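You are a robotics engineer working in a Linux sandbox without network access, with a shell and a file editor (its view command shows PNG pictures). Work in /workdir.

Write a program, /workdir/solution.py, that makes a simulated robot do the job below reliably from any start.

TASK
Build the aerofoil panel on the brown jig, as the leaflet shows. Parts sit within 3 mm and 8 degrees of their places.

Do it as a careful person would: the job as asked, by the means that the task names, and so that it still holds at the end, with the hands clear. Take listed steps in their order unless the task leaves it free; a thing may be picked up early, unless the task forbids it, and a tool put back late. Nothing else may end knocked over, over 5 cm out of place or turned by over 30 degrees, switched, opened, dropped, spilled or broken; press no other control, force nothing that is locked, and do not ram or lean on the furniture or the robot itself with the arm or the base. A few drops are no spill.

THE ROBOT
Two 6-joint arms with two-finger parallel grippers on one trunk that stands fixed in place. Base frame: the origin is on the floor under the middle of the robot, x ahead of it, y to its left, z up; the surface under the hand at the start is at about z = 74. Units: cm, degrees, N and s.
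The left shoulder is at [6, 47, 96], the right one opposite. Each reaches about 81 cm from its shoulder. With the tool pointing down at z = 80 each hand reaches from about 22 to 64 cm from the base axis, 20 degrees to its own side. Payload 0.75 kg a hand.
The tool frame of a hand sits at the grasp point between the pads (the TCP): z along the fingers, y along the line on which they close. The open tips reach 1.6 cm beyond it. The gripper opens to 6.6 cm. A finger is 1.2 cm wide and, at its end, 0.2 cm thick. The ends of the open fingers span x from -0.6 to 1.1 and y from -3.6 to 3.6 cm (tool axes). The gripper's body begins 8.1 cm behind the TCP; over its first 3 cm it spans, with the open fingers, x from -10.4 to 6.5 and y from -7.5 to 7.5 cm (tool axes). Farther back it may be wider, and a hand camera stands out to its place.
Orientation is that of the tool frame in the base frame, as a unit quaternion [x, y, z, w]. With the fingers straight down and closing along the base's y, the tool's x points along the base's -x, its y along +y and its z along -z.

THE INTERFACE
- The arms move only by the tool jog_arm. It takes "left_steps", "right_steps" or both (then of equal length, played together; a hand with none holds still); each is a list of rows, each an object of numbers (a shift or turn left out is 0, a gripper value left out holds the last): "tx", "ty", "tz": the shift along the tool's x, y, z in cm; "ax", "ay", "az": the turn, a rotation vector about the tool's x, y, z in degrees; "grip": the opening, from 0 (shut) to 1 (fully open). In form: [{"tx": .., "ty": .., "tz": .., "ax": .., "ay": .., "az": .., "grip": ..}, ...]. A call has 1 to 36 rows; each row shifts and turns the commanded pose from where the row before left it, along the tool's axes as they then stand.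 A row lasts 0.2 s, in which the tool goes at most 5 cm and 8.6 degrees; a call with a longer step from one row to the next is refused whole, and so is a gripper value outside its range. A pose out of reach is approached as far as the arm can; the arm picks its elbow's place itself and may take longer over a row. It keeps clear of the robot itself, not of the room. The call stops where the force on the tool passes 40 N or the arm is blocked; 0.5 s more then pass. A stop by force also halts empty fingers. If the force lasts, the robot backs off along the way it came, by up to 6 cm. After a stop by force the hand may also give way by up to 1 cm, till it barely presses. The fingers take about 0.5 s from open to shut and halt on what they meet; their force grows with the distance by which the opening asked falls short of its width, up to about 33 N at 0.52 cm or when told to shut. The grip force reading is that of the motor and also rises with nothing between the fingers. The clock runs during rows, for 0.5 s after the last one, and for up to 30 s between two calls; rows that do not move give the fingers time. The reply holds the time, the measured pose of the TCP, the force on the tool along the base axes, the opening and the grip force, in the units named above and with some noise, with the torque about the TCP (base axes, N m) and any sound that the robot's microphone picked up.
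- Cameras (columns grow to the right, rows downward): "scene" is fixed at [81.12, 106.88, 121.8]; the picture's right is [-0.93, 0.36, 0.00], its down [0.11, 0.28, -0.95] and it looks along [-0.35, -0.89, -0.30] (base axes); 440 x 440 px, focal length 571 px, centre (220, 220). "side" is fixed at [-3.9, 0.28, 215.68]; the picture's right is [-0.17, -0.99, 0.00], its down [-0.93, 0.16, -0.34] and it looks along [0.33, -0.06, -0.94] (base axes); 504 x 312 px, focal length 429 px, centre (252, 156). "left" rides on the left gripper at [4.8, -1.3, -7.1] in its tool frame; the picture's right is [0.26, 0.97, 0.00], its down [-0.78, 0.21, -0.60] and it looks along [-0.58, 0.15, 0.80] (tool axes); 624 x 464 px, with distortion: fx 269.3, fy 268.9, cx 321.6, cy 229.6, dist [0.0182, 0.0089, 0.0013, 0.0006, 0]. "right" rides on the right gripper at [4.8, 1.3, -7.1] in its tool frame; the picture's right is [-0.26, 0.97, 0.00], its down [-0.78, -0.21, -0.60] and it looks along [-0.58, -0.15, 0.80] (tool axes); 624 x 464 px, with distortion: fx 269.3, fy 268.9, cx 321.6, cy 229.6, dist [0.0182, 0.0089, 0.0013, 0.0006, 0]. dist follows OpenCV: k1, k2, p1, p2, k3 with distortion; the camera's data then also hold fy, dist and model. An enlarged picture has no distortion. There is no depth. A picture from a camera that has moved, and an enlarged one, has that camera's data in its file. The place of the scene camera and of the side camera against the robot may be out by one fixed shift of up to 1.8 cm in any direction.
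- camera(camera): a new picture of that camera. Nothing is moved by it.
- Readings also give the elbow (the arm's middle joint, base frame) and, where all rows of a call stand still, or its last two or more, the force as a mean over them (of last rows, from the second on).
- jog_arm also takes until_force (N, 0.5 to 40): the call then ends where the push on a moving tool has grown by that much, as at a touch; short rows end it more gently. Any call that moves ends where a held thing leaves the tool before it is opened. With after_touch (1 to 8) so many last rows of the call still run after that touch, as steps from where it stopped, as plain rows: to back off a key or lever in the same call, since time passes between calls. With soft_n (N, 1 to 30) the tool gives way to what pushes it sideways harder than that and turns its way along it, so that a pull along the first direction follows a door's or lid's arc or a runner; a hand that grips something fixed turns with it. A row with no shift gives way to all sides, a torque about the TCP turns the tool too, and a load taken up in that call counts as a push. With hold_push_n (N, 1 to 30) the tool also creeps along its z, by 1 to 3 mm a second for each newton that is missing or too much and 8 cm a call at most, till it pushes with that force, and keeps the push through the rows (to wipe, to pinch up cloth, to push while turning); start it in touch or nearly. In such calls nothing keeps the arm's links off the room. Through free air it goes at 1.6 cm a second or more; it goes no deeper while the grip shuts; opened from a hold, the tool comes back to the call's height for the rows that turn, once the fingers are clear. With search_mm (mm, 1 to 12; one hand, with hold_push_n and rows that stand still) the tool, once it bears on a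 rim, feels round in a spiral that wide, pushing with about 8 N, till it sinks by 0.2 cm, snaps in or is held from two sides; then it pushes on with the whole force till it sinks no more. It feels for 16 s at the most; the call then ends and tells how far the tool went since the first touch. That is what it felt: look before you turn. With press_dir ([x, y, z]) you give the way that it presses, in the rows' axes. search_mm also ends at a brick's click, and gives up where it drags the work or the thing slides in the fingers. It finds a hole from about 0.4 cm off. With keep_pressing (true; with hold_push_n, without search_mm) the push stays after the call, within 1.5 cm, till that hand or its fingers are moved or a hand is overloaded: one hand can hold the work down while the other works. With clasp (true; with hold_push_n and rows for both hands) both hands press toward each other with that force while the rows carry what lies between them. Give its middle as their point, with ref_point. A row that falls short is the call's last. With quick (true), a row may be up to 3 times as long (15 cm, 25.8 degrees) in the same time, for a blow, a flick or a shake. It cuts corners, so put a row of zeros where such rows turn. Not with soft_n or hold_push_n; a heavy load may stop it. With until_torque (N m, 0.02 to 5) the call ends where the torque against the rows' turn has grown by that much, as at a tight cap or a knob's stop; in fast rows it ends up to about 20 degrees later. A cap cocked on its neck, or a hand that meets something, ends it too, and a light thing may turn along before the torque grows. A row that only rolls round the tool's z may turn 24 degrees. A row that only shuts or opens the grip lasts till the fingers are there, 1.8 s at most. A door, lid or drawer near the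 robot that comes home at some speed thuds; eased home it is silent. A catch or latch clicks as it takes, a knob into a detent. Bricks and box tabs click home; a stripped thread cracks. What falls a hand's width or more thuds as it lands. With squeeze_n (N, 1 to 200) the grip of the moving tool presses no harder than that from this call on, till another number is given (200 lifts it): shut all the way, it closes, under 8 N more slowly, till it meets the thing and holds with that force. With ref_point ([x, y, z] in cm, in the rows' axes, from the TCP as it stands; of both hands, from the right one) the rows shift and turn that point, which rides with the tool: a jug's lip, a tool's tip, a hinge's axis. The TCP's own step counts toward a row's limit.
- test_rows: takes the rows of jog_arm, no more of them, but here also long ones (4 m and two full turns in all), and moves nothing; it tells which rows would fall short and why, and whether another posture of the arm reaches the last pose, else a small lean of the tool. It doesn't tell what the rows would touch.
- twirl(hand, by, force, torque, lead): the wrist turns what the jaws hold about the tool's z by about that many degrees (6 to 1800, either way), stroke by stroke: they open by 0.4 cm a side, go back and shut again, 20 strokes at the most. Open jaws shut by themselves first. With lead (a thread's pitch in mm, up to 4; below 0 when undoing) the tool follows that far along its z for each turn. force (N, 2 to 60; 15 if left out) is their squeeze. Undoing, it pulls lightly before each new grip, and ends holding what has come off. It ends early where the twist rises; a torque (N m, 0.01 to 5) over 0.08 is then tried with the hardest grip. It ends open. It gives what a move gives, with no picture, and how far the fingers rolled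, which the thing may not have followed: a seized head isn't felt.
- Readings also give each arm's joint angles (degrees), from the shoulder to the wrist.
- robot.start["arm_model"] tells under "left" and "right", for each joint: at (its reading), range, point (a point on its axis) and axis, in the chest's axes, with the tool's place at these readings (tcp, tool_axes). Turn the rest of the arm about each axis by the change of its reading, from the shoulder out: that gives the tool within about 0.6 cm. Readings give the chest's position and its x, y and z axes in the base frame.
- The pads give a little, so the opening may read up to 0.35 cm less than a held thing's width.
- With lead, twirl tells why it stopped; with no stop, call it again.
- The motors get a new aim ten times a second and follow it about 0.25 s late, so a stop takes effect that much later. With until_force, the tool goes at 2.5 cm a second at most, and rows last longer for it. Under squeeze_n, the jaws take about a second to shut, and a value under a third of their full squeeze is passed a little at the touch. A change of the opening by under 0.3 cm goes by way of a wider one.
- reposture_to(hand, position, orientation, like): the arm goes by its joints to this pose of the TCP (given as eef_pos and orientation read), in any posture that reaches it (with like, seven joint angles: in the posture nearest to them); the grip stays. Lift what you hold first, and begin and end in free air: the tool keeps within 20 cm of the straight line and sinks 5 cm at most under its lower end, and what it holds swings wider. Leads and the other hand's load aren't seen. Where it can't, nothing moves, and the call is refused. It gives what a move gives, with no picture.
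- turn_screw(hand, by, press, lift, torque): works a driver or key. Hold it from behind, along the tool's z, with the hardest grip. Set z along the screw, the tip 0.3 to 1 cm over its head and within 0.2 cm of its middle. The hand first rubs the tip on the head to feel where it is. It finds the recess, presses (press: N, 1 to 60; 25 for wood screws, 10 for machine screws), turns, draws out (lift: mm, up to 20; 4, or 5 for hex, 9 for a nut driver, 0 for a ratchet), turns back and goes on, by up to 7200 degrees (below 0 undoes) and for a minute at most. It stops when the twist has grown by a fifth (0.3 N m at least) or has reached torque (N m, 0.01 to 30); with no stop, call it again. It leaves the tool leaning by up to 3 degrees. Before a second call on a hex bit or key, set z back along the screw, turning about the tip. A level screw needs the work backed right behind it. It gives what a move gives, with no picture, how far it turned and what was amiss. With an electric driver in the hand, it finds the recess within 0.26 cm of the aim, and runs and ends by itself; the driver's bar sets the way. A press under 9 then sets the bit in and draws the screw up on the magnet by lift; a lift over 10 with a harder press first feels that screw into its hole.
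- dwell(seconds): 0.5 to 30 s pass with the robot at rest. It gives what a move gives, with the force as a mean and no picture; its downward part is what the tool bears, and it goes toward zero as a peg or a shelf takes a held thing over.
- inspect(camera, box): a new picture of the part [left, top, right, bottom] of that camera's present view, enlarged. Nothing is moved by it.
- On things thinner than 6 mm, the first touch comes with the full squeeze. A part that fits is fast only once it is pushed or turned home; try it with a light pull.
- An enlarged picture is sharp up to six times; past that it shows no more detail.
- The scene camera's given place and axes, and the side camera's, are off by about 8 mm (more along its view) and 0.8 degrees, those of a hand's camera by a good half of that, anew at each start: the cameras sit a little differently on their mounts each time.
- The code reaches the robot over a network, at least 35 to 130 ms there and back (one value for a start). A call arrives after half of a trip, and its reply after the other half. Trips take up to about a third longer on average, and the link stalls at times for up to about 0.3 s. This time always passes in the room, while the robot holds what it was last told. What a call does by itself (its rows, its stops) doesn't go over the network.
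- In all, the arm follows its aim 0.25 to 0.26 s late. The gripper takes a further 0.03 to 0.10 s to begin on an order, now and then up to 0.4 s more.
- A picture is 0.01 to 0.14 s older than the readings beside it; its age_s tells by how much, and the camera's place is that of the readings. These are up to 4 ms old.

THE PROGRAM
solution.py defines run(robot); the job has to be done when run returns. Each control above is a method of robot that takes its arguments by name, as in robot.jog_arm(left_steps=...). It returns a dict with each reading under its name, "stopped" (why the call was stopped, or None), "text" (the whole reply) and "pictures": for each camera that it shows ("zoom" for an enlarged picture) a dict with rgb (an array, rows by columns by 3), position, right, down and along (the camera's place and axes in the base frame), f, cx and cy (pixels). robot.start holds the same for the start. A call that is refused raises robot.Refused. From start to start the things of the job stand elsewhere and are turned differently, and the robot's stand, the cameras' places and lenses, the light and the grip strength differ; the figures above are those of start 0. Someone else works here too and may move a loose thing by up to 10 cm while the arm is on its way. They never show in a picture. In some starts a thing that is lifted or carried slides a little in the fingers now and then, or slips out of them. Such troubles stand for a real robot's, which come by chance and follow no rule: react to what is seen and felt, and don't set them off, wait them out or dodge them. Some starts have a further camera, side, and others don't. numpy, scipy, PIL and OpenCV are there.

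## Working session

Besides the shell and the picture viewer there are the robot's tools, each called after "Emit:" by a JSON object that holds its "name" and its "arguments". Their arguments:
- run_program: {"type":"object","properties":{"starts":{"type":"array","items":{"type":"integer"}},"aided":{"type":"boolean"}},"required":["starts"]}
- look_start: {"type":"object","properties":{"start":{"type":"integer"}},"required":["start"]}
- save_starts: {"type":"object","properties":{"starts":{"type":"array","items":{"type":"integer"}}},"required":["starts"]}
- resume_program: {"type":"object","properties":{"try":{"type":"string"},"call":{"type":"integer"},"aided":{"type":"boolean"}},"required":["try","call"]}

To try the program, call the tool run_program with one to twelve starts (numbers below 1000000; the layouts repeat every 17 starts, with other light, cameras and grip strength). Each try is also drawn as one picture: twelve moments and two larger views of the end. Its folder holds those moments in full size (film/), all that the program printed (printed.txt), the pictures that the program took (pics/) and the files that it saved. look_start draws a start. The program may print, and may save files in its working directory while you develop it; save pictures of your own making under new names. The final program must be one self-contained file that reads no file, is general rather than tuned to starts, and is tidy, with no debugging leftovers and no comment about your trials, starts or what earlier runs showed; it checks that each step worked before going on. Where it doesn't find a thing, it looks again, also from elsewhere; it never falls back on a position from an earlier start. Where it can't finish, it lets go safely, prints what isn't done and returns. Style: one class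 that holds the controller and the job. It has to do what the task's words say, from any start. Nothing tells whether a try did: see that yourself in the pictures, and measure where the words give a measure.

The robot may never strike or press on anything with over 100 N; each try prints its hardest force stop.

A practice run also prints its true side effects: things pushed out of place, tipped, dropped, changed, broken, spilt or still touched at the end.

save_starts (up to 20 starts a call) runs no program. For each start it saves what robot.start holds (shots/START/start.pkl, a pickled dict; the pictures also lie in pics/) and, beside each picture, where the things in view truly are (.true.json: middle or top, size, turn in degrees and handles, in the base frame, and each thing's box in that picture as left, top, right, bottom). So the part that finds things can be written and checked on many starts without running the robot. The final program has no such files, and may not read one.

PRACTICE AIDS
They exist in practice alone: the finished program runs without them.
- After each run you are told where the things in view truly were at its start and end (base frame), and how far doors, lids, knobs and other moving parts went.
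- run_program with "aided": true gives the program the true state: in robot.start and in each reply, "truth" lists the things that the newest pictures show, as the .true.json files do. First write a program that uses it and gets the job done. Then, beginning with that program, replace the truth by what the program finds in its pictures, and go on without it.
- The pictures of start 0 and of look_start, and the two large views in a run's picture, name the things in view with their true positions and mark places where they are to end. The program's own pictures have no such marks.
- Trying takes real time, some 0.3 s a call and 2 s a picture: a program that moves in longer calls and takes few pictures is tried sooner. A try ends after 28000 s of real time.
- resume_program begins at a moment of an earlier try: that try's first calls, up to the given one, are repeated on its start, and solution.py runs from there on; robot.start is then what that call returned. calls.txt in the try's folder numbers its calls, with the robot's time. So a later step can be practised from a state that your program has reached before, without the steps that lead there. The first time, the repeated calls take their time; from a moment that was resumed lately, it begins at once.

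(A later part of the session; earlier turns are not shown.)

```bash
cd /workdir; cat src/e_core.py
```

```text
class Failed(Exception):
    """A step did not work."""


class PanelBuilder:
    RELAY = 12      # what a change of hands costs in a plan

    def __init__(self, robot):
        self.robot = robot
        self.right, self.left = self.arms = Arm("right", robot.start), Arm("left", robot.start)
        self.jig, self.board, self.fittings = Thing(jig()), Shape(), Shape()
        self.board.solids, self.fittings.solids = self.jig.shape.solids[:1], self.jig.shape.solids[1:]
        self.room, self.leaflet = Thing(room()), Thing(leaflet())
        self.rack, self.stand = Thing(rack()), Thing(stand())
        for arm in self.arms:
            arm.body = Thing(gripper(6.6), arm.tool())
        self.things = [self.jig, self.room, self.leaflet, self.rack, self.stand, self.right.body, self.left.body]
        self.kinds, self.known_pairs = kinds(), {}
        self.reference = self.jig.shape
        self.random = np.random.default_rng(0)
        per_arm = [2.0] * 6 + [0.12] * 3 + [0.4] * 3 + [0.1] * 3
        self.covariance = np.diag(np.array(per_arm * 2 + [5.0, 5.0, 5.0]) ** 2)

    # ------------------------------------------------------------ calls

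    def call(self, name, **arguments):
        reply = getattr(self.robot, name)(**arguments)
        for arm in self.arms:
            arm.update(reply)
        self.move_hands()
        return reply

    def move_hands(self):
        """Brings the places of the hands, and of what they hold, up to date."""
        for arm in self.arms:
            arm.body.shape, arm.body.place = gripper(opened(arm.width, 0)), arm.tool()
            if arm.held:
                arm.held.place = arm.tool() @ arm.hold

    def holder(self, thing):
        return next((arm for arm in self.arms if arm.held is thing), None)

    def other(self, arm):
        return self.arms[1 - self.arms.index(arm)]

    def drive(self, arm, aims, rest=0, width=None, **options):
        """Leads an arm's aim through joint postures, a row for each, and rests for some rows."""
        tools = arm.forward(np.r_[[arm.aim], np.reshape(aims, (-1, 6)), np.zeros((0, 6))])
        steps = np.r_[log6(inv(tools[:-1]) @ tools[1:]) if len(aims) else np.zeros((0, 6)), np.zeros((rest, 6))]
        rows = [dict(zip(("tx", "ty", "tz", "ax", "ay", "az"), map(float, step))) for step in steps]
        if width is not None:
            rows[0]["grip"] = float(np.clip(width / 6.6, 0, 1))
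        for first in range(0, len(rows), 36):
            reply = self.call("jog_arm", **{arm.name + "_steps": rows[first:first + 36]}, **options)
            if reply["stopped"]:
                arm.aim, arm.slack = arm.q + Arm.SAG, np.zeros(6)
                raise Failed(f"the {arm.name} arm was stopped: {reply['stopped']}")
        for aim in aims:
            arm.aim, arm.slack, arm.parked = aim, np.clip(arm.slack + aim - arm.aim, -Arm.PLAY, Arm.PLAY), False

    @staticmethod
    def spaced(arm, corners, step=3.0, turn=6.0):
        """Postures along straight lines in the joints, close enough together to be rows."""
        path = []
        for a, b in zip(corners[:-1], corners[1:]):
            tools = arm.forward(np.linspace(a, b, 11))
            distance, angle = apart(tools[:-1], tools[1:])
            count = int(np.ceil(max(10 * distance.max() / step, 10 * angle.max() / turn, abs(b - a).max() / 8, 1e-3)))
            path.extend(np.linspace(a, b, count + 1)[1:])

    def follow(self, arm, postures, sag, **options):
        """Takes the joints through postures, each aimed ahead by what its friction swallows."""
        lag, last, aims = sag + arm.slack, arm.q, []
        for q in postures:
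            lag = np.where(abs(q - last) > 0.04, sag + Arm.PLAY * np.sign(q - last), lag)
            aims.append(q + lag)
            last = np.where(abs(q - last) > 0.04, q, last)
        self.drive(arm, self.spaced(arm, [arm.aim] + aims, 4.5, 8), **options)

    def clearance(self, shape, places, skip=(), far=1.5):
        """How near a shape comes to the things at each of its places, up to far."""
        return np.min([np.full(len(places), far)] + [thing.shape.clearance(shape, inv(thing.place) @ places, far)
                                                     for thing in self.things if thing not in skip and thing.place is not None], 0)

    def free_room(self, arm, tools, width=None):
        """The clearance of a hand and of what it holds."""
        skip = (arm.held, arm.body)
        room = self.clearance(gripper(opened(arm.width if width is None else width, 0)), tools, skip)
        other = self.other(arm)
        room = np.fmin(room, elbow_room(arm, arm.joints(tools), other, other.q))
        return room if arm.held is None else np.minimum(room, self.clearance(arm.held.shape, tools @ arm.hold, skip))

    def travel(self, arm, goal, rest=2, width=None):
        """Takes a hand to a pose through free air: straight, over a hump, or drawn in on the way."""
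        arm.trim = np.eye(4)
        a, b = arm.q, arm.joints(goal)
        if arm.room(b) < -2:
            raise Failed(f"a pose is out of the {arm.name} arm's reach")
        ways = [[a, b]] + [[a, a + (b - a) * 0.1 - [0, hump, 0, 0, 0, 0], b - (b - a) * 0.1 - [0, hump, 0, 0, 0, 0], b] for hump in (6, 14)]
        ways.append([a] + [np.array([q[0], -5, 100, 0, 80, q[5]]) for q in (a, b)] + [b])
        wide = max(arm.width, width or 0)
        need = min(1.2, self.free_room(arm, arm.tool(np.array([a, b])), wide).min() - 0.15)
        for way in ways:
            if self.free_room(arm, arm.tool(self.spaced(arm, way, 1.5, 4)), wide).min() >= need:
                self.follow(arm, self.spaced(arm, way), Arm.SAG, rest=rest, width=width)
                arm.sag = arm.aim - arm.slack - arm.q
                return
        raise Failed(f"the {arm.name} arm has no free way")

    def grip(self, arm, width):
        self.drive(arm, [], 1, width)

    # ------------------------------------------------------------ looking

    def look(self, arm, box=None):
        if box is None:
            picture = self.robot.camera(camera=arm.name)["pictures"][arm.name]
        else:
            picture = self.robot.inspect(camera=arm.name, box=[int(b) for b in box])["pictures"]["zoom"]
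        view = View(picture)
        view.arm, view.q, view.given = arm, arm.q.copy(), view.camera
        view.camera = arm.tool() @ arm.mount
        view.fingers = carry(inv(arm.mount), arm.body.shape.triangles)
        view.zoom, view.free = view.f / arm.lens.f, view.valid.copy()
        for triangle in view.pixel(view.fingers):
            cv2.fillConvexPoly(view.free, np.clip(triangle, -3000, 3000).astype(np.int32), 0)
        return view

    def screens(self, view, but=None):
        """The triangles of all things but one, in a camera's frame."""
        return np.concatenate([view.fingers] + [carry(inv(view.camera) @ thing.place, thing.shape.triangles) for thing in self.things
                                                if thing not in (but, view.arm.body) and thing.place is not None])

    def seat_camera(self, arm, view):
        """Finds the camera's true place on the hand from the outline of the open fingers."""
        shape, expected, nothing = fingers(arm.width), inv(arm.mount), np.zeros((0, 3, 3))
        across = np.arange(-1.4, 1.41, 0.07)
        places = expected @ shift(*grid(across, across, np.arange(-1.6, 1.61, 0.2)))
        start = places[view.scores(*view.edges(shape, expected, nothing, 6), places, 2).argmax()]
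        place, _, share, _ = view.fit(shape, expected, doubt(0.5, 0.3), nothing, (5, 3, 2), start)
        if share > 0.6:
            arm.mount = inv(place)
        return share > 0.6

    def calibrate(self, view, start=None):
        """Finds the jig in a picture and learns from it how the arm differs from its readings."""
        arm, first = view.arm, 15 * self.arms.index(view.arm)
        nudges = np.r_[np.zeros((1, 18)), np.eye(18) * 0.01]
        cameras = arm.calibrated(view.q, arm.errors + nudges[:, :15]) @ arm.mount
        places = inv(cameras) @ self.jig.place @ shift(nudges[:, 15], nudges[:, 16]) @ spin("z", nudges[:, 17])
        expected, J = places[0], np.zeros((6, 33))
        J[:, np.r_[first:first + 15, 30:33]] = log6(inv(expected) @ places[1:]).T / 0.01
        A = adjoint(inv(expected))
        spread = J @ self.covariance @ J.T + A @ doubt(0.04, 0.08) @ A.T
        place, left_over, share, count = view.fit(self.reference, expected, spread, self.screens(view, self.jig), (5, 3, 2), start)
        view.share = share, count, log6(inv(place @ inv(expected)))
        if share < 0.45 or count < 40:
            return False
        gain = self.covariance @ J.T @ np.linalg.inv(spread)
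        change = gain @ log6(inv(expected) @ place)
        self.covariance = self.covariance - gain @ (spread - left_over) @ gain.T
        for k, each in enumerate(self.arms):
            each.errors = each.errors + change[15 * k:15 * k + 15]
        self.jig.place = self.jig.place @ shift(*change[30:32]) @ spin("z", change[32])
        view.camera = self.jig.place @ inv(place)
        arm.trim = view.camera @ inv(arm.calibrated(view.q, arm.errors) @ arm.mount)
        self.move_hands()
        return True

    def from_above(self, view, z, x=(20, 85), y=(-70, 50), step=0.1):
        """The picture laid out on a level plane: colours, which cells the camera sees, and their places."""
        cells = np.stack(np.meshgrid(np.arange(*x, step), np.arange(*y, step), [z], indexing="ij"), -1)[:, :, 0]
        seen = carry(inv(view.camera), cells)
        pixels = view.pixel(seen)
        return np.log(view.sample(view.tone, pixels)), (view.sample(view.free, pixels) > 0) & view.inside(pixels) & (seen[..., 2] > 2), cells

    def find_jig(self, view):
        """The brown board's rough place in the room, and the jig's place in the camera's frame if its slots show."""
        colour, seen, cells = self.from_above(view, TABLE + BOARD)
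        red, green, blue = np.moveaxis(colour - colour.mean(2, keepdims=True), 2, 0)
        brown = (seen & (red - blue > 0.35) & (red - green < 0.5) & (red - green > 0.05)).astype(np.uint8)
        brown = cv2.morphologyEx(brown, cv2.MORPH_CLOSE, np.ones((9, 9), np.uint8))
        brown = cv2.morphologyEx(brown, cv2.MORPH_OPEN, np.ones((35, 35), np.uint8))
        outlines = cv2.findContours(brown, cv2.RETR_EXTERNAL, cv2.CHAIN_APPROX_SIMPLE)[0]
        if not outlines:
            return None, None
        outline = max(outlines, key=cv2.contourArea)
        corners = cells[0, 0, :2] + 0.1 * cv2.boxPoints(cv2.minAreaRect(outline))[:, ::-1]
        short = min(corners[1] - corners[0], corners[2] - corners[1], key=np.linalg.norm)
        rough = shift(*corners.mean(0), TABLE + BOARD) @ spin("z", wrap(2 * np.degrees(np.arctan2(short[1], short[0]))) / 2)
        board = cv2.erode(cv2.fillConvexPoly(0 * brown, cv2.convexHull(outline), 1), np.ones((15, 15), np.uint8))
        dark = cv2.morphologyEx(colour[..., 0], cv2.MORPH_BLACKHAT, np.ones((15, 15), np.uint8)) > 0.35
        _, _, stats, middles = cv2.connectedComponentsWithStats((dark & seen).astype(np.uint8) & board)
        spots = np.array([(*(cells[0, 0, :2] + 0.1 * middle[::-1]), TABLE + BOARD)
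                          for middle, stat in zip(middles[1:], stats[1:]) if 25 < stat[4] < 200]).reshape(-1, 3)
        slots = np.array([(x, y, 0) for x in TABS for y in STATIONS])
        if len(spots) < 10 or cv2.contourArea(outline) < 55000:
            return rough, None
        nearest = np.linalg.norm(carry(rough, slots)[:, None] - spots, axis=2).argmin(1)
        flat = (view.project(spots[nearest]) - view.centre) / view.f
        agree = cv2.findHomography(slots[:, :2], flat, cv2.RANSAC, 2.5 / view.f)[1].ravel() > 0
        if agree.sum() < 10:
            return rough, None
        guess = inv(view.camera) @ rough
        _, turn, move = cv2.solvePnP(slots[agree], flat[agree], np.eye(3), None, cv2.Rodrigues(guess[:3, :3])[0],
                                     guess[:3, 3:].copy(), True)
        return rough, pose(move.ravel(), cv2.Rodrigues(turn)[0])

    def viewpoint(self, arm, target, distance, yaw=0, lean=0, toward=None):
        """A free pose, as near to the wanted one as can be, from which the camera sees a point past the fingers."""
        outward = np.degrees(np.arctan2(*(target - arm.shoulder)[1::-1]))
        toward = outward if toward is None else toward
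        turns, leans, towards = grid(np.arange(-180, 180, 20), np.arange(0, 56, 5), [toward, outward])
        costs = abs(turns) / 4 + abs(leans - lean) + 15 * (towards != toward)
        ahead = arm.mount[:3, 3] * [1, 0, 1] + distance * unit([-0.2, 0, 1])
        poses = pose(target) @ leaning(yaw + turns, leans, towards) @ pose(-ahead)
        good = np.nonzero(arm.room(arm.joints(poses)) > 4)[0]
        for some in np.array_split(good[np.argsort(costs[good])], 12):
            free = some[self.free_room(arm, poses[some], 6.6) > 1.4] if len(some) else some
            if len(free):
                return poses[free[0]]
        raise Failed(f"the {arm.name} arm has no view of a place")

    def park(self, arm):
        if not arm.parked:
            self.travel(arm, shift(30, 42 * arm.side, 104) @ pointing(), 0)
            arm.parked = True

    def get_bearings(self):
        """Finds the jig and calibrates both arms on it."""
        for arm in self.arms:
            arm.lens = View(self.robot.start["pictures"][arm.name])
            self.seat_camera(arm, arm.lens)
        self.park(self.left)
        for arm in self.arms:
            spots = [np.array([x, y, TABLE]) for y in (-5, -25, 15) for x in (52, 40, 64)]
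            middle = None if self.jig.place is None else self.jig.place[:3, 3]
            for _ in range(12):
                self.travel(arm, self.viewpoint(arm, spots.pop(0) if middle is None else middle, 38))
                view = self.look(arm)
                rough, start = self.find_jig(view)
                if start is not None:
                    self.jig.place = rough if self.jig.place is None else self.jig.place
                    if self.calibrate(view, start):
                        break
                middle = None if rough is None else rough[:3, 3] + self.random.normal(size=3) * [2, 2, 0]
            else:
                raise Failed("the jig was not found")
            self.furnish()
            for y, distance, yaw, lean, toward in ((6, 26, 0, 0, 0), (12, 19, 0, 0, 0), (8, 20, 0, 25, 0), (8, 20, 40, 0, 40),
                                                   (4, 20, 80, 25, 90), (4, 20, 130, 20, 40), (8, 19, 180, 35, 0)):
                target = carry(self.jig.place, (0, y * arm.side, 0))
                self.travel(arm, self.viewpoint(arm, target, distance, -arm.side * yaw, lean, -arm.side * toward))
                self.calibrate(self.look(arm))
            self.park(arm)
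        along = self.covariance[:, 30:]
        self.covariance = self.covariance - along @ np.linalg.solve(along[30:], along.T)
        self.furnish()

    def furnish(self):
        """Sets the room, the stand and, till it has been looked at, the leaflet by the jig."""
        self.stand.place, self.last_seen = self.jig.place @ shift(-17.1, 0, 1.2 - BOARD), carry(self.jig.place, (-15, -30, 0))
        self.room.place, self.leaflet.place = self.jig.place, self.jig.place @ shift(12, 0, -BOARD)
```

```bash
cd /workdir; cat src/f_find.py
```

```text
    # ------------------------------------------------------------ finding the things

    def read_colours(self, view):
        """Gives a view its colours as against the table's, and marks the pixels where a loose part could show."""
        pixels = np.stack(np.meshgrid(np.arange(view.width), np.arange(view.height)), -1)
        x, y, _ = np.moveaxis(carry(inv(self.jig.place), view.ground(pixels, TABLE + 0.5)), -1, 0)
        to_camera, covered = inv(view.camera), np.zeros_like(view.free)
        view.board = view.silhouette(self.board, to_camera @ self.jig.place) > 0
        view.silhouette(self.fittings, to_camera @ self.jig.place, covered)
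        for thing in self.things:
            if thing.place is not None and thing not in (self.jig, self.room, view.arm.body) and (thing.kind is None or thing.seat is not None):
                view.silhouette(thing.shape, to_camera @ thing.place, covered)
        view.open = ((x > -25.5) & (x < 40) & (y > -55) & (y < 46) & (view.free > 0)
                     & (cv2.dilate(covered, np.ones((3, 3), np.uint8)) == 0))
        colour, table = np.log(view.tone - 15), view.open & ~view.board
        if table.sum() > 4000:
            colour -= np.median(colour[table], 0)
        elif view.board.any():
            colour -= np.median(colour[view.board], 0) - [0.22, 0.02, -0.35]
        bright = colour.mean(2)
        coarse = np.where(table, np.clip(bright * 200 + 128, 0, 255), 128).astype(np.uint8)[::6, ::6]
        around = cv2.resize(cv2.medianBlur(np.ascontiguousarray(coarse), 25), bright.shape[::-1])
        view.colours = colour[..., 0] - colour[..., 2], colour[..., 0] - colour[..., 1], bright - (around - 128.0) / 200

    def refine(self, view, thing, place, spread, reaches=(4, 2), start=None):
        """Fits a thing in a picture near a place in the room: its place, covariance, share and number of edge points."""
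        to_camera = inv(view.camera)
        place, *rest = view.fit(thing.shape, to_camera @ place, spread, self.screens(view, thing), reaches,
                                None if start is None else to_camera @ start)
        return view.camera @ place, *rest

    def climb(self, score, places, steps, rounds=8, frame=np.eye(4)):
        """The best pose that random steps in a frame of its own, ever shorter, reach from many guesses, and its score."""
        for k in range(rounds):
            places = places[np.argsort(-score(places))[:20]]
            moves = self.random.normal(size=(30 * len(places), 6)) * steps * 0.7 ** k
            places = np.r_[places, np.repeat(places, 30, 0) @ frame @ exp6(moves * (self.random.random(moves.shape) < 0.6)) @ inv(frame)]
        scores = score(places)
        return places[scores.argmax()], scores.max()

    def track(self, views, thing, frame, sigmas):
        """Finds a thing near its known place, from which it may be off by so much in a frame. Tells whether it is there."""
        expected, frame = thing.place, inv(thing.place) @ frame
        sights = [(view, inv(view.camera), self.screens(view, thing)) for view in views]
        outlines = [view.edges(thing.shape, to_camera @ expected, screens, 6) for view, to_camera, screens in sights]
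        if min(len(points) for points, _ in outlines) < 6:
            return False

        def score(places):
            off = log6(inv(expected @ frame) @ places @ frame) / sigmas
            return np.mean([view.scores(*outline, inv(view.camera) @ places, 1.5)
                            for view, outline in zip(views, outlines)], 0) - 0.004 * (off ** 2).sum(1)

        def fitted(start):
            place, spread, shares = expected, adjoint(frame) @ doubt(*sigmas) @ adjoint(frame).T, []
            for view, to_camera, screens in sights:
                place, spread, share, _ = view.fit(thing.shape, to_camera @ place, spread, screens, (4, 3, 2), to_camera @ start)
                place = start = view.camera @ place
                shares.append(share)
            return np.mean(shares), place

        guesses = expected @ frame @ exp6(self.random.normal(size=(1500, 6)) * sigmas * 1.3) @ inv(frame)
        near, far = fitted(expected), fitted(self.climb(score, guesses, np.array(sigmas) / 2, 3, frame)[0])
        share, place = far if far[0] > near[0] + 0.02 else near
        views[0].share = share, len(outlines[0][0]), log6(inv(expected @ frame) @ place @ frame)
        if share > 0.5:
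            thing.place = place
        return share > 0.5

    @staticmethod
    def contrast(views, masks, inside, outside):
        """A score for poses: how much more of the masks lies under some points than under others."""
        images = [np.dstack([cv2.GaussianBlur((mask & (view.free > 0)).astype(np.float32), (0, 0), 1.0), view.free])
                  for view, mask in zip(views, masks)]

        def share(places, points):
            hits, seen = np.moveaxis(sum(view.sample(image, view.pixel(carry(inv(view.camera) @ places, points)))
                                         for view, image in zip(views, images)).sum(1), -1, 0)
            return hits / (seen + 0.1 * len(points))

        return lambda places: share(places, inside) - sum(share(places, points) for points in outside) / len(outside)

    def find_leaflet(self, views):
        """Finds the leaflet by the step from table to paper along its foot and its sides."""
        def rim(offsets):
            u, d = grid(np.linspace(0, 1, 12), offsets)
            up, across = np.r_[d, 1 + 8 * u, 1 + 8 * u], np.r_[40 * u - 20, d - 21, 21 - d]
            return np.c_[up / 2, across, 0.45 + up * 0.87]

        paper = [abs(view.colours[0]) + 0.3 * np.maximum(view.colours[2], 0) > 0.06 for view in views]
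        x, y, yaw = grid(np.arange(10, 26.0), np.arange(-10, 11, 2), np.arange(-12, 13, 3))
        self.leaflet.place, _ = self.climb(self.contrast(views, paper, rim([0.25, 0.8, 1.6]), [rim([-0.25, -0.8, -1.6])]),
                                           self.jig.place @ shift(x, y, -BOARD) @ spin("z", yaw), [0.6, 1.2, 0, 0, 0, 2])

    def find_rack(self, views):
        """Finds the rack by the edges of the ribs in it, and tells the dark end ribs from the others."""
        plywood, lanes = self.kinds["plywood rib"], shift(y=2.6 * (np.arange(8) - 3.5))
        full = Shape().add(self.rack.shape, np.eye(4))
        for lane in lanes:
            full.add(plywood.shape, lane)
        place = self.jig.place @ shift(-1.5, 33, 1.6 - BOARD)
        for size in (1.0, 0.3):
            outlines = [view.edges(full, inv(view.camera) @ place, view.fingers, 14) for view in views]
            x, y, yaw = size * np.array(grid(np.arange(-4, 4.1, 0.8), np.arange(-4, 4.1, 0.4), np.arange(-6, 7, 3)))
            place, _ = self.climb(lambda places: sum(view.scores(*outline, inv(view.camera) @ places, 1.2 + size)
                                                     for view, outline in zip(views, outlines)),
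                                  place @ shift(x, y) @ spin("z", yaw), size * np.array([0.4, 0.2, 0.1, 0, 0, 1.5]), 5)
        shares = []
        for view in views:
            place, _, share, _ = self.refine(view, Thing(full), place, doubt(0.2, 0.2, 0.1, 0.2, 0.2, 0.5))
            shares.append(share)
        if max(shares) < 0.45:
            return False
        self.rack.place, view = place, views[-1]
        face = [(x, 0.25 * np.sign((inv(place) @ view.camera)[1, 3]), z) for x, z in ((-5, 2.1), (-4.4, 2.1), (-2, 2.1), (-1, 2.05), (0.5, 1.9))]
        warmth = np.median(view.sample(view.colours[0], view.project(carry(place @ lanes, face))), 1)
        for lane, rank in zip(lanes, warmth.argsort().argsort()):
            kind = self.kinds["end rib"] if rank < 2 else plywood
            self.things.append(Thing(kind.shape, place @ lane, kind))
        return True

    def find_bars(self, views, kind):
        """The poses and merits of the long parts of a kind that show in some pictures."""
        masks = [kind.colour(*view.colours) & view.open & ~view.board for view in views]
        along = np.linspace(-17.2, 17.2, 40)
        axis, found = np.c_[0 * along, along, 0 * along], []
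        ends = [np.array([(0, end * y, 0) for y in (17.9, 18.2, 18.6)]) for end in (-1, 1)]

        def outside(heights, low, high):
            return np.maximum(TABLE + low - heights, 0) + 0.05 * np.maximum(heights - TABLE - high, 0)

        for _ in range(2):
            spots = np.concatenate([view.ground(np.argwhere(mask)[:, ::-1], TABLE + 1) for view, mask in zip(views, masks)])
            if len(spots) < 300:
                break
            a, b = spots[self.random.integers(len(spots), size=(2, 4000))]
            guesses = (pose(a) @ spin("z", np.degrees(np.arctan2(*(b - a).T[1::-1])) % 180 - 90)
                       @ shift(0, self.random.uniform(-12, 12, len(a)), self.random.uniform(-0.6, 0.6, len(a))))
            score = self.contrast(views, masks, axis, [axis[::2] + [0.9, 0, 0], axis[::2] - [0.9, 0, 0], *ends])
            for _ in range(2):
                place, merit = self.climb(lambda places: score(places) - outside(carry(places, axis[[0, -1]])[..., 2], 0.3, 1.8).sum(1),
                                          guesses, [0.3, 2, 0.4, 1.5, 0, 1])
                guesses = place @ shift(*grid([-0.3, 0, 0.3], np.arange(-15, 15, 0.2), [-0.6, 0, 0.6]))
            if merit < 0.45:
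                break
            thing, spread = Thing(kind.shape, place, kind), doubt(0.2, 0.4, 0.4, 1.2, 12 * (kind.name == "spruce spar") + 0.1, 0.5)
            for view, mask in zip(views, masks):
                thing.place, spread, share, _ = self.refine(view, thing, thing.place, spread + doubt(0.06, 0.1))
                thing.merit = max(thing.merit, merit + share)
                mask &= cv2.dilate(view.silhouette(kind.shape, inv(view.camera) @ thing.place), np.ones((7, 7), np.uint8)) == 0
            found.append(thing)
        return found

    @staticmethod
    def lying(place, slack=1.0):
        """The covariance, in its own frame, of a part that lies on a level surface."""
        A = adjoint(inv(pose(R=place[:3, :3])))
        return A @ doubt(0.4 * slack, 0.4 * slack, 0.2, 0.6, 0.6, 6 * slack) @ A.T

    def blobs(self, view, kind):
        """The patches of a kind's colour that are about its size: where each lies, and its mask."""
        mask = (kind.colour(*view.colours) & view.open).astype(np.uint8)
        mask = cv2.morphologyEx(cv2.morphologyEx(mask, cv2.MORPH_OPEN, np.ones((3, 3), np.uint8)), cv2.MORPH_CLOSE, np.ones((7, 7), np.uint8))
        sizes = np.sort(np.ptp(kind.shape.cloud, axis=0))
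        for outline in cv2.findContours(mask, cv2.RETR_EXTERNAL, cv2.CHAIN_APPROX_NONE)[0]:
            outline = cv2.convexHull(outline)
            pixel = outline[:, 0].astype(float).mean(0)
            middle = view.ground(pixel, TABLE + 1.3)
            rays = unit(view.ground(outline[:, 0], TABLE) - view.camera[:3, 3]) * np.linalg.norm(middle - view.camera[:3, 3])
            area = np.linalg.norm(np.cross(rays - rays.mean(0), np.roll(rays, 1, 0) - rays.mean(0)).sum(0)) / 2
            if 0.18 < area / (sizes[1] * sizes[2]) < 1.9:
                yield middle, cv2.fillConvexPoly(np.zeros_like(mask), outline, 1)

    def explain(self, view, thing, mask, count):
        """The resting poses of a part that best fill a patch, each with its merit, the best first."""
        left, top, width, height = cv2.boundingRect(mask)
        margin = max(width, height) // 2 + 4
        window = np.s_[max(top - margin, 0):top + height + margin, max(left - margin, 0):left + width + margin]
        corner, patch = (window[1].start, window[0].start), mask[window] > 0
        rows, columns = np.nonzero(patch)
        centre, to_camera = np.array([columns.mean(), rows.mean()]) + corner, inv(view.camera)
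        on_board = (abs(carry(inv(self.jig.place), view.ground(centre, TABLE + BOARD + 1))[:2]) < (9.5, 19)).all()
        floor, known = TABLE + BOARD * on_board, view.open[window] | patch

        def drawn(place):
            return (view.silhouette(thing.shape, to_camera @ place, np.zeros(patch.shape, np.uint8), corner) > 0) & known

        def overlap(place):
            own = drawn(place)
            return (own & patch).sum() / (patch.sum() + 0.5 * (own & ~patch).sum())

        guesses = []
        for k, rest in enumerate(thing.kind.rests):
            half = carry(rest, thing.shape.solids[0][0])[:, 2].mean()
            middle = view.ground(centre, floor + half)
            for yaw in range(0, 360, 15):
                place = shift(*middle[:2], floor) @ spin("z", yaw) @ rest
                rows, columns = np.nonzero(drawn(place))
                if len(rows):
                    place = pose(middle - view.ground(np.array([columns.mean(), rows.mean()]) + corner, floor + half)) @ place
                    guesses.append((overlap(place) + 0.05 * (k == 0), k, place))
        results = []
        for _, k, place in sorted(guesses, key=lambda guess: -guess[0]):
            if len(results) < count and all(apart(place, other @ thing.kind.turns)[1].min() > 25 for _, other in results):
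                place, _, share, found = self.refine(view, thing, place, self.lying(place), (6, 3, 2))
                results.append((overlap(place) + share + 0.02 * found / np.sqrt(patch.sum()) + 0.08 * (k == 0), place))
        return sorted(results, key=lambda result: -result[0])

    def note(self, thing):
        """Enters a loose part that was seen well enough, unless a better sighting has its place."""
        rivals = [other for other in self.things if other.kind and self.overlap(thing, other)]
        if thing.merit > 1.45 and all(other.seat is None and not self.holder(other) and other.merit < thing.merit for other in rivals):
            self.things = [other for other in self.things if other not in rivals] + [thing]

    @staticmethod
    def overlap(one, other):
        return other.shape.gap(carry(inv(other.place) @ one.place, one.shape.cloud * 0.6 + one.shape.cloud.mean(0) * 0.4), 0.3).mean() < 0.2

    def scan(self, view, among=None):
        """Notes the small parts that a picture shows."""
        for kind in among or [self.kinds[name] for name in ("foam block", "tray", "servo", "pitot block")]:
            for middle, mask in self.blobs(view, kind):
                if np.linalg.norm(middle - view.camera[:3, 3]) < 46:
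                    thing = Thing(kind.shape, None, kind)
                    thing.merit, thing.place = self.explain(view, thing, mask, 4)[0]
                    self.note(thing)

    def find_again(self, view, thing):
        """Measures a loose part from close by; if it is gone, it is forgotten."""
        before, kind = thing.place, thing.kind
        self.read_colours(view)
        if kind.long or "rib" in kind.name:
            if self.track([view], thing, before, [0.25, 0.25, 0.25, 1.5, 6 if kind.name == "spruce spar" else 1, 1]):
                return
        else:
            for middle, mask in self.blobs(view, kind):
                if np.linalg.norm(middle - before[:3, 3]) < 3.5:
                    merit, place = self.explain(view, thing, mask, 4)[0]
                    if merit > 1.3:
                        thing.merit, thing.place = merit, min(place @ kind.turns, key=lambda each: apart(each, before)[1])
                        return
        self.things.remove(thing)
        self.last_seen = before[:3, 3]
        if not kind.long:
            self.scan(view, [kind])
        raise Failed(f"a {kind.name} is not where it was")
```

```bash
cd /workdir; cat src/g_plan.py src/h_move.py
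```

```text
    # ------------------------------------------------------------ planning

    def reach_costs(self, places, tools):
        """For each place of a part, what it costs the arms to hold it by each grasp: the right arm's columns, then the left's."""
        room = np.concatenate([arm.room(arm.joints(places[:, None] @ tools)) for arm in self.arms], 1)
        return np.where(room > 3, np.maximum(14 - room, 0) / 5, np.inf)

    def access_costs(self, thing, places, tools, openings, lift, leeway=0.0):
        """The same where the part lies among other things and the open hand has to come and go from above."""
        costs = np.maximum(self.reach_costs(places, tools), self.reach_costs(shift(z=4) @ places, tools))
        poses = places[:, None] @ np.r_[tools, tools]
        costs[poses[..., 2, 2] > -0.5] = np.inf
        costs += np.maximum((poses @ self.right.mount)[..., 2, 2] + 0.75, 0) * 5
        skip = [thing] + [arm.body for arm in self.arms]
        for opening in np.unique(openings):
            chosen = np.isfinite(costs) & (np.r_[openings, openings] == opening)
            if chosen.any():
                room = np.minimum(*(self.clearance(gripper(opening), way, skip, 0.7)
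                                    for way in (shift(z=lift) @ poses[chosen], backed(poses[chosen], 2.5))))
                room += np.broadcast_to(leeway, costs.shape)[chosen]
                costs[chosen] += np.where(room > 0.03, 5 * np.maximum(0.7 - room, 0), np.inf)
        return costs

    def table_places(self, thing):
        """Places on free parts of the table where a part may be put down."""
        x, y = grid(np.arange(-20, 21, 3), np.arange(-48, 30, 3))
        spots = self.jig.place @ shift(x, y, 1 - BOARD)
        ball = Shape().box(span(0, 1), span(0, 1), (0, 1))
        need = np.ptp(thing.shape.cloud, axis=0).max() / 2 + 2.5
        spots = spots[self.clearance(ball, spots, [thing, self.room] + [arm.body for arm in self.arms], need) >= need]
        distances = np.array([abs(np.linalg.norm(spots[:, :2, 3] - arm.shoulder[:2], axis=1) - 38) for arm in self.arms])
        best = sorted({each.argmin() for each in (*distances, distances.max(0))}) if len(spots) and not thing.kind.long else []
        return (spots[best, None, None] @ shift(z=-1) @ spin("z", np.arange(0, 360, 20))[:, None] @ thing.kind.rests[:1]).reshape(-1, 4, 4)

    def meeting_places(self):
        """Places in the air, between the arms, where a part may change hands."""
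        x, y, z = self.random.uniform((28, -12, TABLE + 16), (44, 6, TABLE + 30), (700, 3)).T
        return shift(x, y, z) @ pose(R=Rotation.random(len(x), random_state=self.random).as_matrix())

    def plan(self, thing, seat):
        """The cheapest way to bring a part to its seat, over changes of hands and of grasp.

        Gives the cost and the first move: a method and its arguments."""
        kind, holder = thing.kind, self.holder(thing)
        grasps = kind.grasps + ([(inv(holder.hold), holder.span, 0.0)] if holder else [])
        tools, widths, own = (np.array(column) for column in zip(*grasps))
        n, own = len(grasps), np.r_[own, own]
        sources = thing.place @ kind.turns
        goals = (shift(z=kind.drops)[:, None] @ self.jig.place @ seat.place @ kind.turns).reshape(-1, 4, 4)
        leeway = np.tile(0.25 * (np.arange(n) >= len(kind.grasps)), 2)
        seating = self.access_costs(thing, goals, tools, opened(widths, 0.5), 0, leeway) + np.repeat(kind.drops - kind.drops[0], len(kind.turns))[:, None] * 6
        graph = np.full((2 * n + 2, 2 * n + 2), np.inf)
        graph[:-2, -1] = seating.min(0) + own + 1
        if holder:
            graph[-2, self.arms.index(holder) * n + n - 1] = 1
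        else:
            taking = self.access_costs(thing, sources, tools, opened(widths), 0.3)
            graph[-2, :-2] = taking.min(0) + own / 2 + 1
        relays, moves = None, {}
        if (graph[-2] + graph[:, -1]).min() > self.RELAY + 6:
            relays = [(places, self.reach_costs(places, tools)) for places in (self.meeting_places(), self.table_places(thing))]
            relays[1][1][np.tile((relays[1][0][:, None] @ tools)[..., 2, 2] > -0.5, 2)] = np.inf
            air, table = (np.isfinite(costs).T.astype(np.float32) @ np.isfinite(costs) > 0 for _, costs in relays)
            air &= np.arange(2 * n)[:, None] // n != np.arange(2 * n) // n
            if holder:
                air[:, [n - 1, 2 * n - 1]] = table[:, [n - 1, 2 * n - 1]] = False
        for _ in range(1500):
            if relays:
                graph[:-2, :-2] = np.where(air, self.RELAY, np.where(table, 1.3 * self.RELAY, np.inf)) + own / 2
            totals, before = dijkstra(graph, indices=2 * n, return_predecessors=True)
            if not np.isfinite(totals[-1]):
                break
            route = [before[-1]]
            while before[route[0]] != 2 * n:
                route.insert(0, before[route[0]])
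            untried = [pair for pair in zip(route[:-1], route[1:]) if pair not in moves]
            if not untried:
                arm, grasp = self.arms[route[0] // n], grasps[route[0] % n]
                if not holder:
                    return totals[-1], self.pick, (arm, thing, sources[taking[:, route[0]].argmin()], grasp)
                if len(route) == 1:
                    return totals[-1], self.insert, (arm, seat, goals[seating[:, route[0]].argmin()])
                return totals[-1], *moves[route[0], route[1]]
            a, b = untried[0]
            giver, taker = self.arms[a // n], self.arms[b // n]
            if air[a, b]:
                air[a] &= np.tile(self.side_by_side(kind, grasps[a % n]) + [False] * bool(holder), 2)
                place = self.meeting(thing, *relays[0], (a, b), (grasps[a % n], grasps[b % n])) if air[a, b] else None
                air[a, b] = place is not None
                if air[a, b]:
                    moves[a, b] = self.hand_over, (giver, taker, place, grasps[b % n])
            else:
                places, costs = relays[1]
                for node in (a, b):
                    if node not in moves:
                        moves[node] = costs[:, node] = self.access_costs(
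                            thing, places, tools[[node % n]], opened(widths[[node % n]]), 0.3)[:, node // n]
                        table[node] = table[:, node] = table[node] & np.isfinite(costs + costs[:, [node]]).any(0)
                if table[a, b]:
                    moves[a, b] = self.put_down, (giver, places[(costs[:, a] + costs[:, b]).argmin()])
        return np.inf, None, None

    def side_by_side(self, kind, grasp):
        """Which of a kind's grasps leave room for this one at the same time."""
        key = kind.name, grasp[0].tobytes()
        if key not in self.known_pairs:
            tools, widths, _ = (np.array(column) for column in zip(*kind.grasps))
            room = np.zeros(len(tools))
            for width in np.unique(widths):
                room[widths == width] = gripper(opened(grasp[1], 0.8)).clearance(
                    gripper(opened(width)), inv(grasp[0]) @ tools[widths == width], 0.4)
            self.known_pairs[key] = list(room > 0.3)
        return self.known_pairs[key]

    def meeting(self, thing, places, costs, nodes, grasps):
        """The best of some places for two hands to hold a part at once, if any will do."""
        arms = [self.arms[2 * node // costs.shape[1]] for node in nodes]
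        total = costs[:, nodes].sum(1)
        places, total = places[np.isfinite(total)], total[np.isfinite(total)]
        postures = [[arm.joints(places @ grasp[0] @ shift(z=-back)) for back in (0, 6)] for arm, grasp in zip(arms, grasps)]
        total = total + sum(abs(q[0] - arm.q).max(1) / 150 + np.where(arm.room(q[1]) > 3, 0, np.inf) for arm, q in zip(arms, postures))
        total[~(elbow_room(arms[0], postures[0][0], arms[1], postures[1][0]) > 2)] = np.inf
        skip = [thing] + [arm.body for arm in arms]
        for k in np.argsort(total)[:min(6, np.isfinite(total).sum())]:
            shapes = [(thing.shape, places[[k]])] + [(gripper(3.0), places[[k]] @ grasp[0] @ shift(z=np.array([0, -6]))) for grasp in grasps]
            if all(self.clearance(shape, at, skip, 3).min() >= 3 for shape, at in shapes):
                return places[k]
        return None

    # ------------------------------------------------------------ fine moves

    def glide(self, arm, *goals, **options):
        """Takes a hand along straight lines through poses."""
        tools = []
        for a, b in zip((arm.tool(), *goals), goals):
            distance, angle = apart(a, b)
            tools.extend(a @ exp6(log6(inv(a) @ b) * np.linspace(0, 1, int(max(distance / 0.9, angle / 4)) + 2)[1:, None]))
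        postures = arm.joints(np.array(tools))
        if arm.room(postures).min() < -8:
            raise Failed(f"a way is out of the {arm.name} arm's reach")
        self.follow(arm, postures, arm.sag, **options)

    def nudge(self, arm, goal):
        """One correction of the aim toward a pose; a joint that has to turn back is first taken across its play."""
        miss = arm.joints(goal) - arm.q
        if not abs(miss).max() < 25:
            raise Failed(f"a pose is out of the {arm.name} arm's reach")
        crossing = np.where(abs(miss) > 0.04, np.sign(miss) * Arm.PLAY - arm.slack, 0)
        self.drive(arm, self.spaced(arm, [arm.aim, arm.aim + 0.9 * miss + 0.8 * crossing]))

    def steady(self, arm, goal, tolerance, tries=4, points=((0, 0, 1.6),), sink=0.0):
        """Corrects a hand in free air till some points of it are near enough; it may stay too low by sink."""
        for k in range(tries):
            miss = carry(arm.tool(), points) - carry(goal, points)
            low = np.clip(-miss[:, 2].mean(), 0, sink)
            if np.linalg.norm((miss + [0, 0, low]) * [1, 1, 0.3 if sink else 1], axis=1).max() < tolerance * (1 + 0.1 * k):
                break
            self.nudge(arm, shift(z=-low) @ goal)
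        arm.sag = arm.aim - arm.slack - arm.q

    def lower(self, arm, goal, push=0.6):
        """Takes a hand straight down to a pose, or till the aim lies that far under it because it bears on something."""
        for _ in range(18):
            height = arm.tool()[2, 3] - goal[2, 3]
            if height < 0.05 or arm.strain() > push:
                break
            self.nudge(arm, shift(z=max(height - 0.45, -0.1)) @ goal)

    # ------------------------------------------------------------ handling the parts

    def measure_hold(self, arm, views=None):
        """Finds how a part lies in the fingers: flat between the pads, but it may have slid or turned there.

        Tells whether it lies much as before, so that the plan still holds."""
        views = views or [self.look(arm)]
        for slack in (1, 3):
            if self.track(views, arm.held, arm.tool() @ shift(0.24, 0, 1.2), [0.25 * slack, 0.04, 0.25 * slack, 0.7, 4 * slack, 0.7]):
                before, arm.hold = arm.hold, inv(arm.tool()) @ arm.held.place
                distance, angle = apart(inv(before) @ shift(z=1.2), inv(arm.hold) @ shift(z=1.2))
                return distance < 0.45 and angle < 7
        self.lose(arm)
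        raise Failed("a part is no longer in the fingers")

    def lose(self, arm):
        self.last_seen = arm.held.place[:3, 3]
        self.things.remove(arm.held)
        arm.held = None

    def close_on(self, arm, thing, grasp, away):
        """Brings the open fingers round a part, along a way that a function of the distance gives, and shuts them."""
        tool, width, _ = grasp
        goal = thing.place @ tool
        self.glide(arm, away(goal, 3.5), away(goal, 2.6), width=opened(width))
        self.steady(arm, away(goal, 2.4), 0.25, sink=0.4)
        self.glide(arm, away(goal, 0.35))
        self.steady(arm, goal, 0.12)
        off = log6(inv(arm.tool()) @ goal)
        if np.linalg.norm(off[:3]) > 0.6:
            raise Failed("the fingers did not get round a part")
        self.drive(arm, [], 2, 0, squeeze_n=thing.kind.squeeze)
        if not width - 0.55 < arm.width < width + 0.4:
            self.grip(arm, opened(width))
            self.glide(arm, away(goal, 6))
            raise Failed("the fingers did not close on a part")
        arm.held, arm.hold, arm.span = thing, exp6(off * [1, 0, 1, 0, 1, 0]) @ inv(tool), width

    def open_to_look(self, arm, pose_there, width):
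        wide = self.free_room(arm, pose_there[None], 6.6)[0] > 0.5
        self.travel(arm, pose_there, width=6.6 if wide else opened(width))
        return self.look(arm)

    def pick(self, arm, thing, place, grasp):
        """Looks at a part once more from close by and, if it lies as planned for, takes and lifts it."""
        thing.place = place
        self.park(self.other(arm))
        self.find_again(self.open_to_look(arm, backed(place @ grasp[0], 6.5), grasp[1]), thing)
        distance, angle = apart(place, thing.place)
        if distance < 1.0 and angle < 10:
            self.close_on(arm, thing, grasp, backed)
            self.glide(arm, shift(z=5) @ arm.tool())
            self.measure_hold(arm)

    def hand_over(self, giver, taker, place, grasp):
        thing = giver.held
        self.travel(giver, place @ inv(giver.hold))
        if not self.measure_hold(giver):
            return
        view = self.open_to_look(taker, thing.place @ grasp[0] @ shift(z=-6), grasp[1])
        held_at = thing.place
        if not self.track([view], thing, held_at @ grasp[0], [0.3, 0.3, 0.3, 1, 1, 1]):
            raise Failed("the second hand does not see the part")
        taker.trim, thing.place = held_at @ inv(thing.place), held_at
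        self.close_on(taker, thing, grasp, lambda tool, distance: tool @ shift(z=-distance))
        giver.held = None
        self.grip(giver, opened(giver.span, 0.8))
        self.glide(giver, giver.tool() @ shift(z=-7))
        self.park(giver)
        self.measure_hold(taker)

    def let_go(self, arm, by):
        self.grip(arm, opened(arm.span, by))
        arm.held = None
        self.glide(arm, backed(arm.tool(), 6))

    def put_down(self, arm, place):
        self.travel(arm, shift(z=4) @ place @ inv(arm.hold))
        if self.measure_hold(arm):
            self.glide(arm, shift(z=0.7) @ place @ inv(arm.hold))
            self.lower(arm, shift(z=-0.5) @ place @ inv(arm.hold), 0.35)
            self.let_go(arm, 1.4)

    def watch(self, arm):
        """Measures the jig and the hold in one picture; the other hand looks at the end of a long part."""
        views = [self.look(each) for each in ([self.other(arm), arm] if arm.held.kind.long else [arm])]
        for view in views:
            self.calibrate(view)
        return self.measure_hold(arm, views)

    def misfit(self, thing, place):
        """How far the ends of a part lie beside, and how far above, where they would at a place."""
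        ends = thing.shape.ends()
        misses = min(carry(thing.place @ thing.kind.turns, ends) - carry(place, ends), key=lambda each: abs(each).sum())
        return np.linalg.norm(misses[:, :2], axis=1).max(), misses[:, 2].max()

    def rub(self, arm, size):
        """Moves a hand's aim to and fro, along the span and across it, while it bears on something."""
        tool, load = arm.tool(), arm.aim - arm.slack - arm.q
        moves = [shift(y=size), shift(y=-size), shift(0.6 * size, 0.6 * size), shift(-0.6 * size, -0.6 * size),
                 shift(-0.6 * size, 0.4 * size), shift(0.6 * size, -0.4 * size), shift()]
        self.follow(arm, np.repeat(arm.joints(np.array(moves) @ tool), 3, 0), load)

    def insert(self, arm, seat, goal):
        """Lines a held part up over its seat, lowers it in, and lets go once it is seen to be in."""
        thing, helper = arm.held, self.other(arm)
        drop = goal[2, 3] - (self.jig.place @ seat.place)[2, 3]

        def above(height):
            return shift(z=height - drop) @ goal @ inv(arm.hold)

        if not thing.kind.long:
            self.park(helper)
        self.travel(arm, above(seat.depth + 4))
        self.glide(arm, above(seat.depth + 1.3))
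        if thing.kind.long:
            self.travel(helper, self.viewpoint(helper, carry(self.jig.place, (seat.place[0, 3], 17 * helper.side, 1)), 19), width=6.6)
        for _ in range(3):
            for height, tolerance in ((0.9, 0.2), (0.65, 0.075)):
                if not self.watch(arm):
                    return
                self.steady(arm, above(seat.depth + height), tolerance, 9, carry(arm.hold, thing.shape.ends()), 0.4)
            for size in (0, 0.3, 0.5):
                if size:
                    self.rub(arm, size)
                self.lower(arm, above(drop - 0.15))
                self.watch(arm)
                beside, over = self.misfit(thing, goal)
                if beside < 0.3 and over < 0.6 * (seat.depth - drop):
                    self.let_go(arm, 0.5)
                    thing.place = shift(z=-drop) @ goal
                    return self.check_seat(arm, thing, seat)
            self.glide(arm, shift(z=seat.depth + 1.3 - (thing.place[2, 3] - goal[2, 3] + drop)) @ arm.tool())
        raise Failed(f"the {seat.name} does not go in")

    def check_seat(self, arm, thing, seat):
        place = thing.place
        self.grip(arm, 6.6)
        views = [self.look(each) for each in ([self.other(arm), arm] if thing.kind.long else [arm])]
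        for view in views:
            self.calibrate(view)
        if self.track(views, thing, place, [0.15, 0.15, 0.25, 1, 1.5, 0.7]) and max(self.misfit(thing, place)) < 0.3:
            thing.seat, thing.place = seat, place
            if "rib" in seat.name:
                self.reference = Shape().add(self.reference, np.eye(4)).add(thing.shape, seat.place)
```

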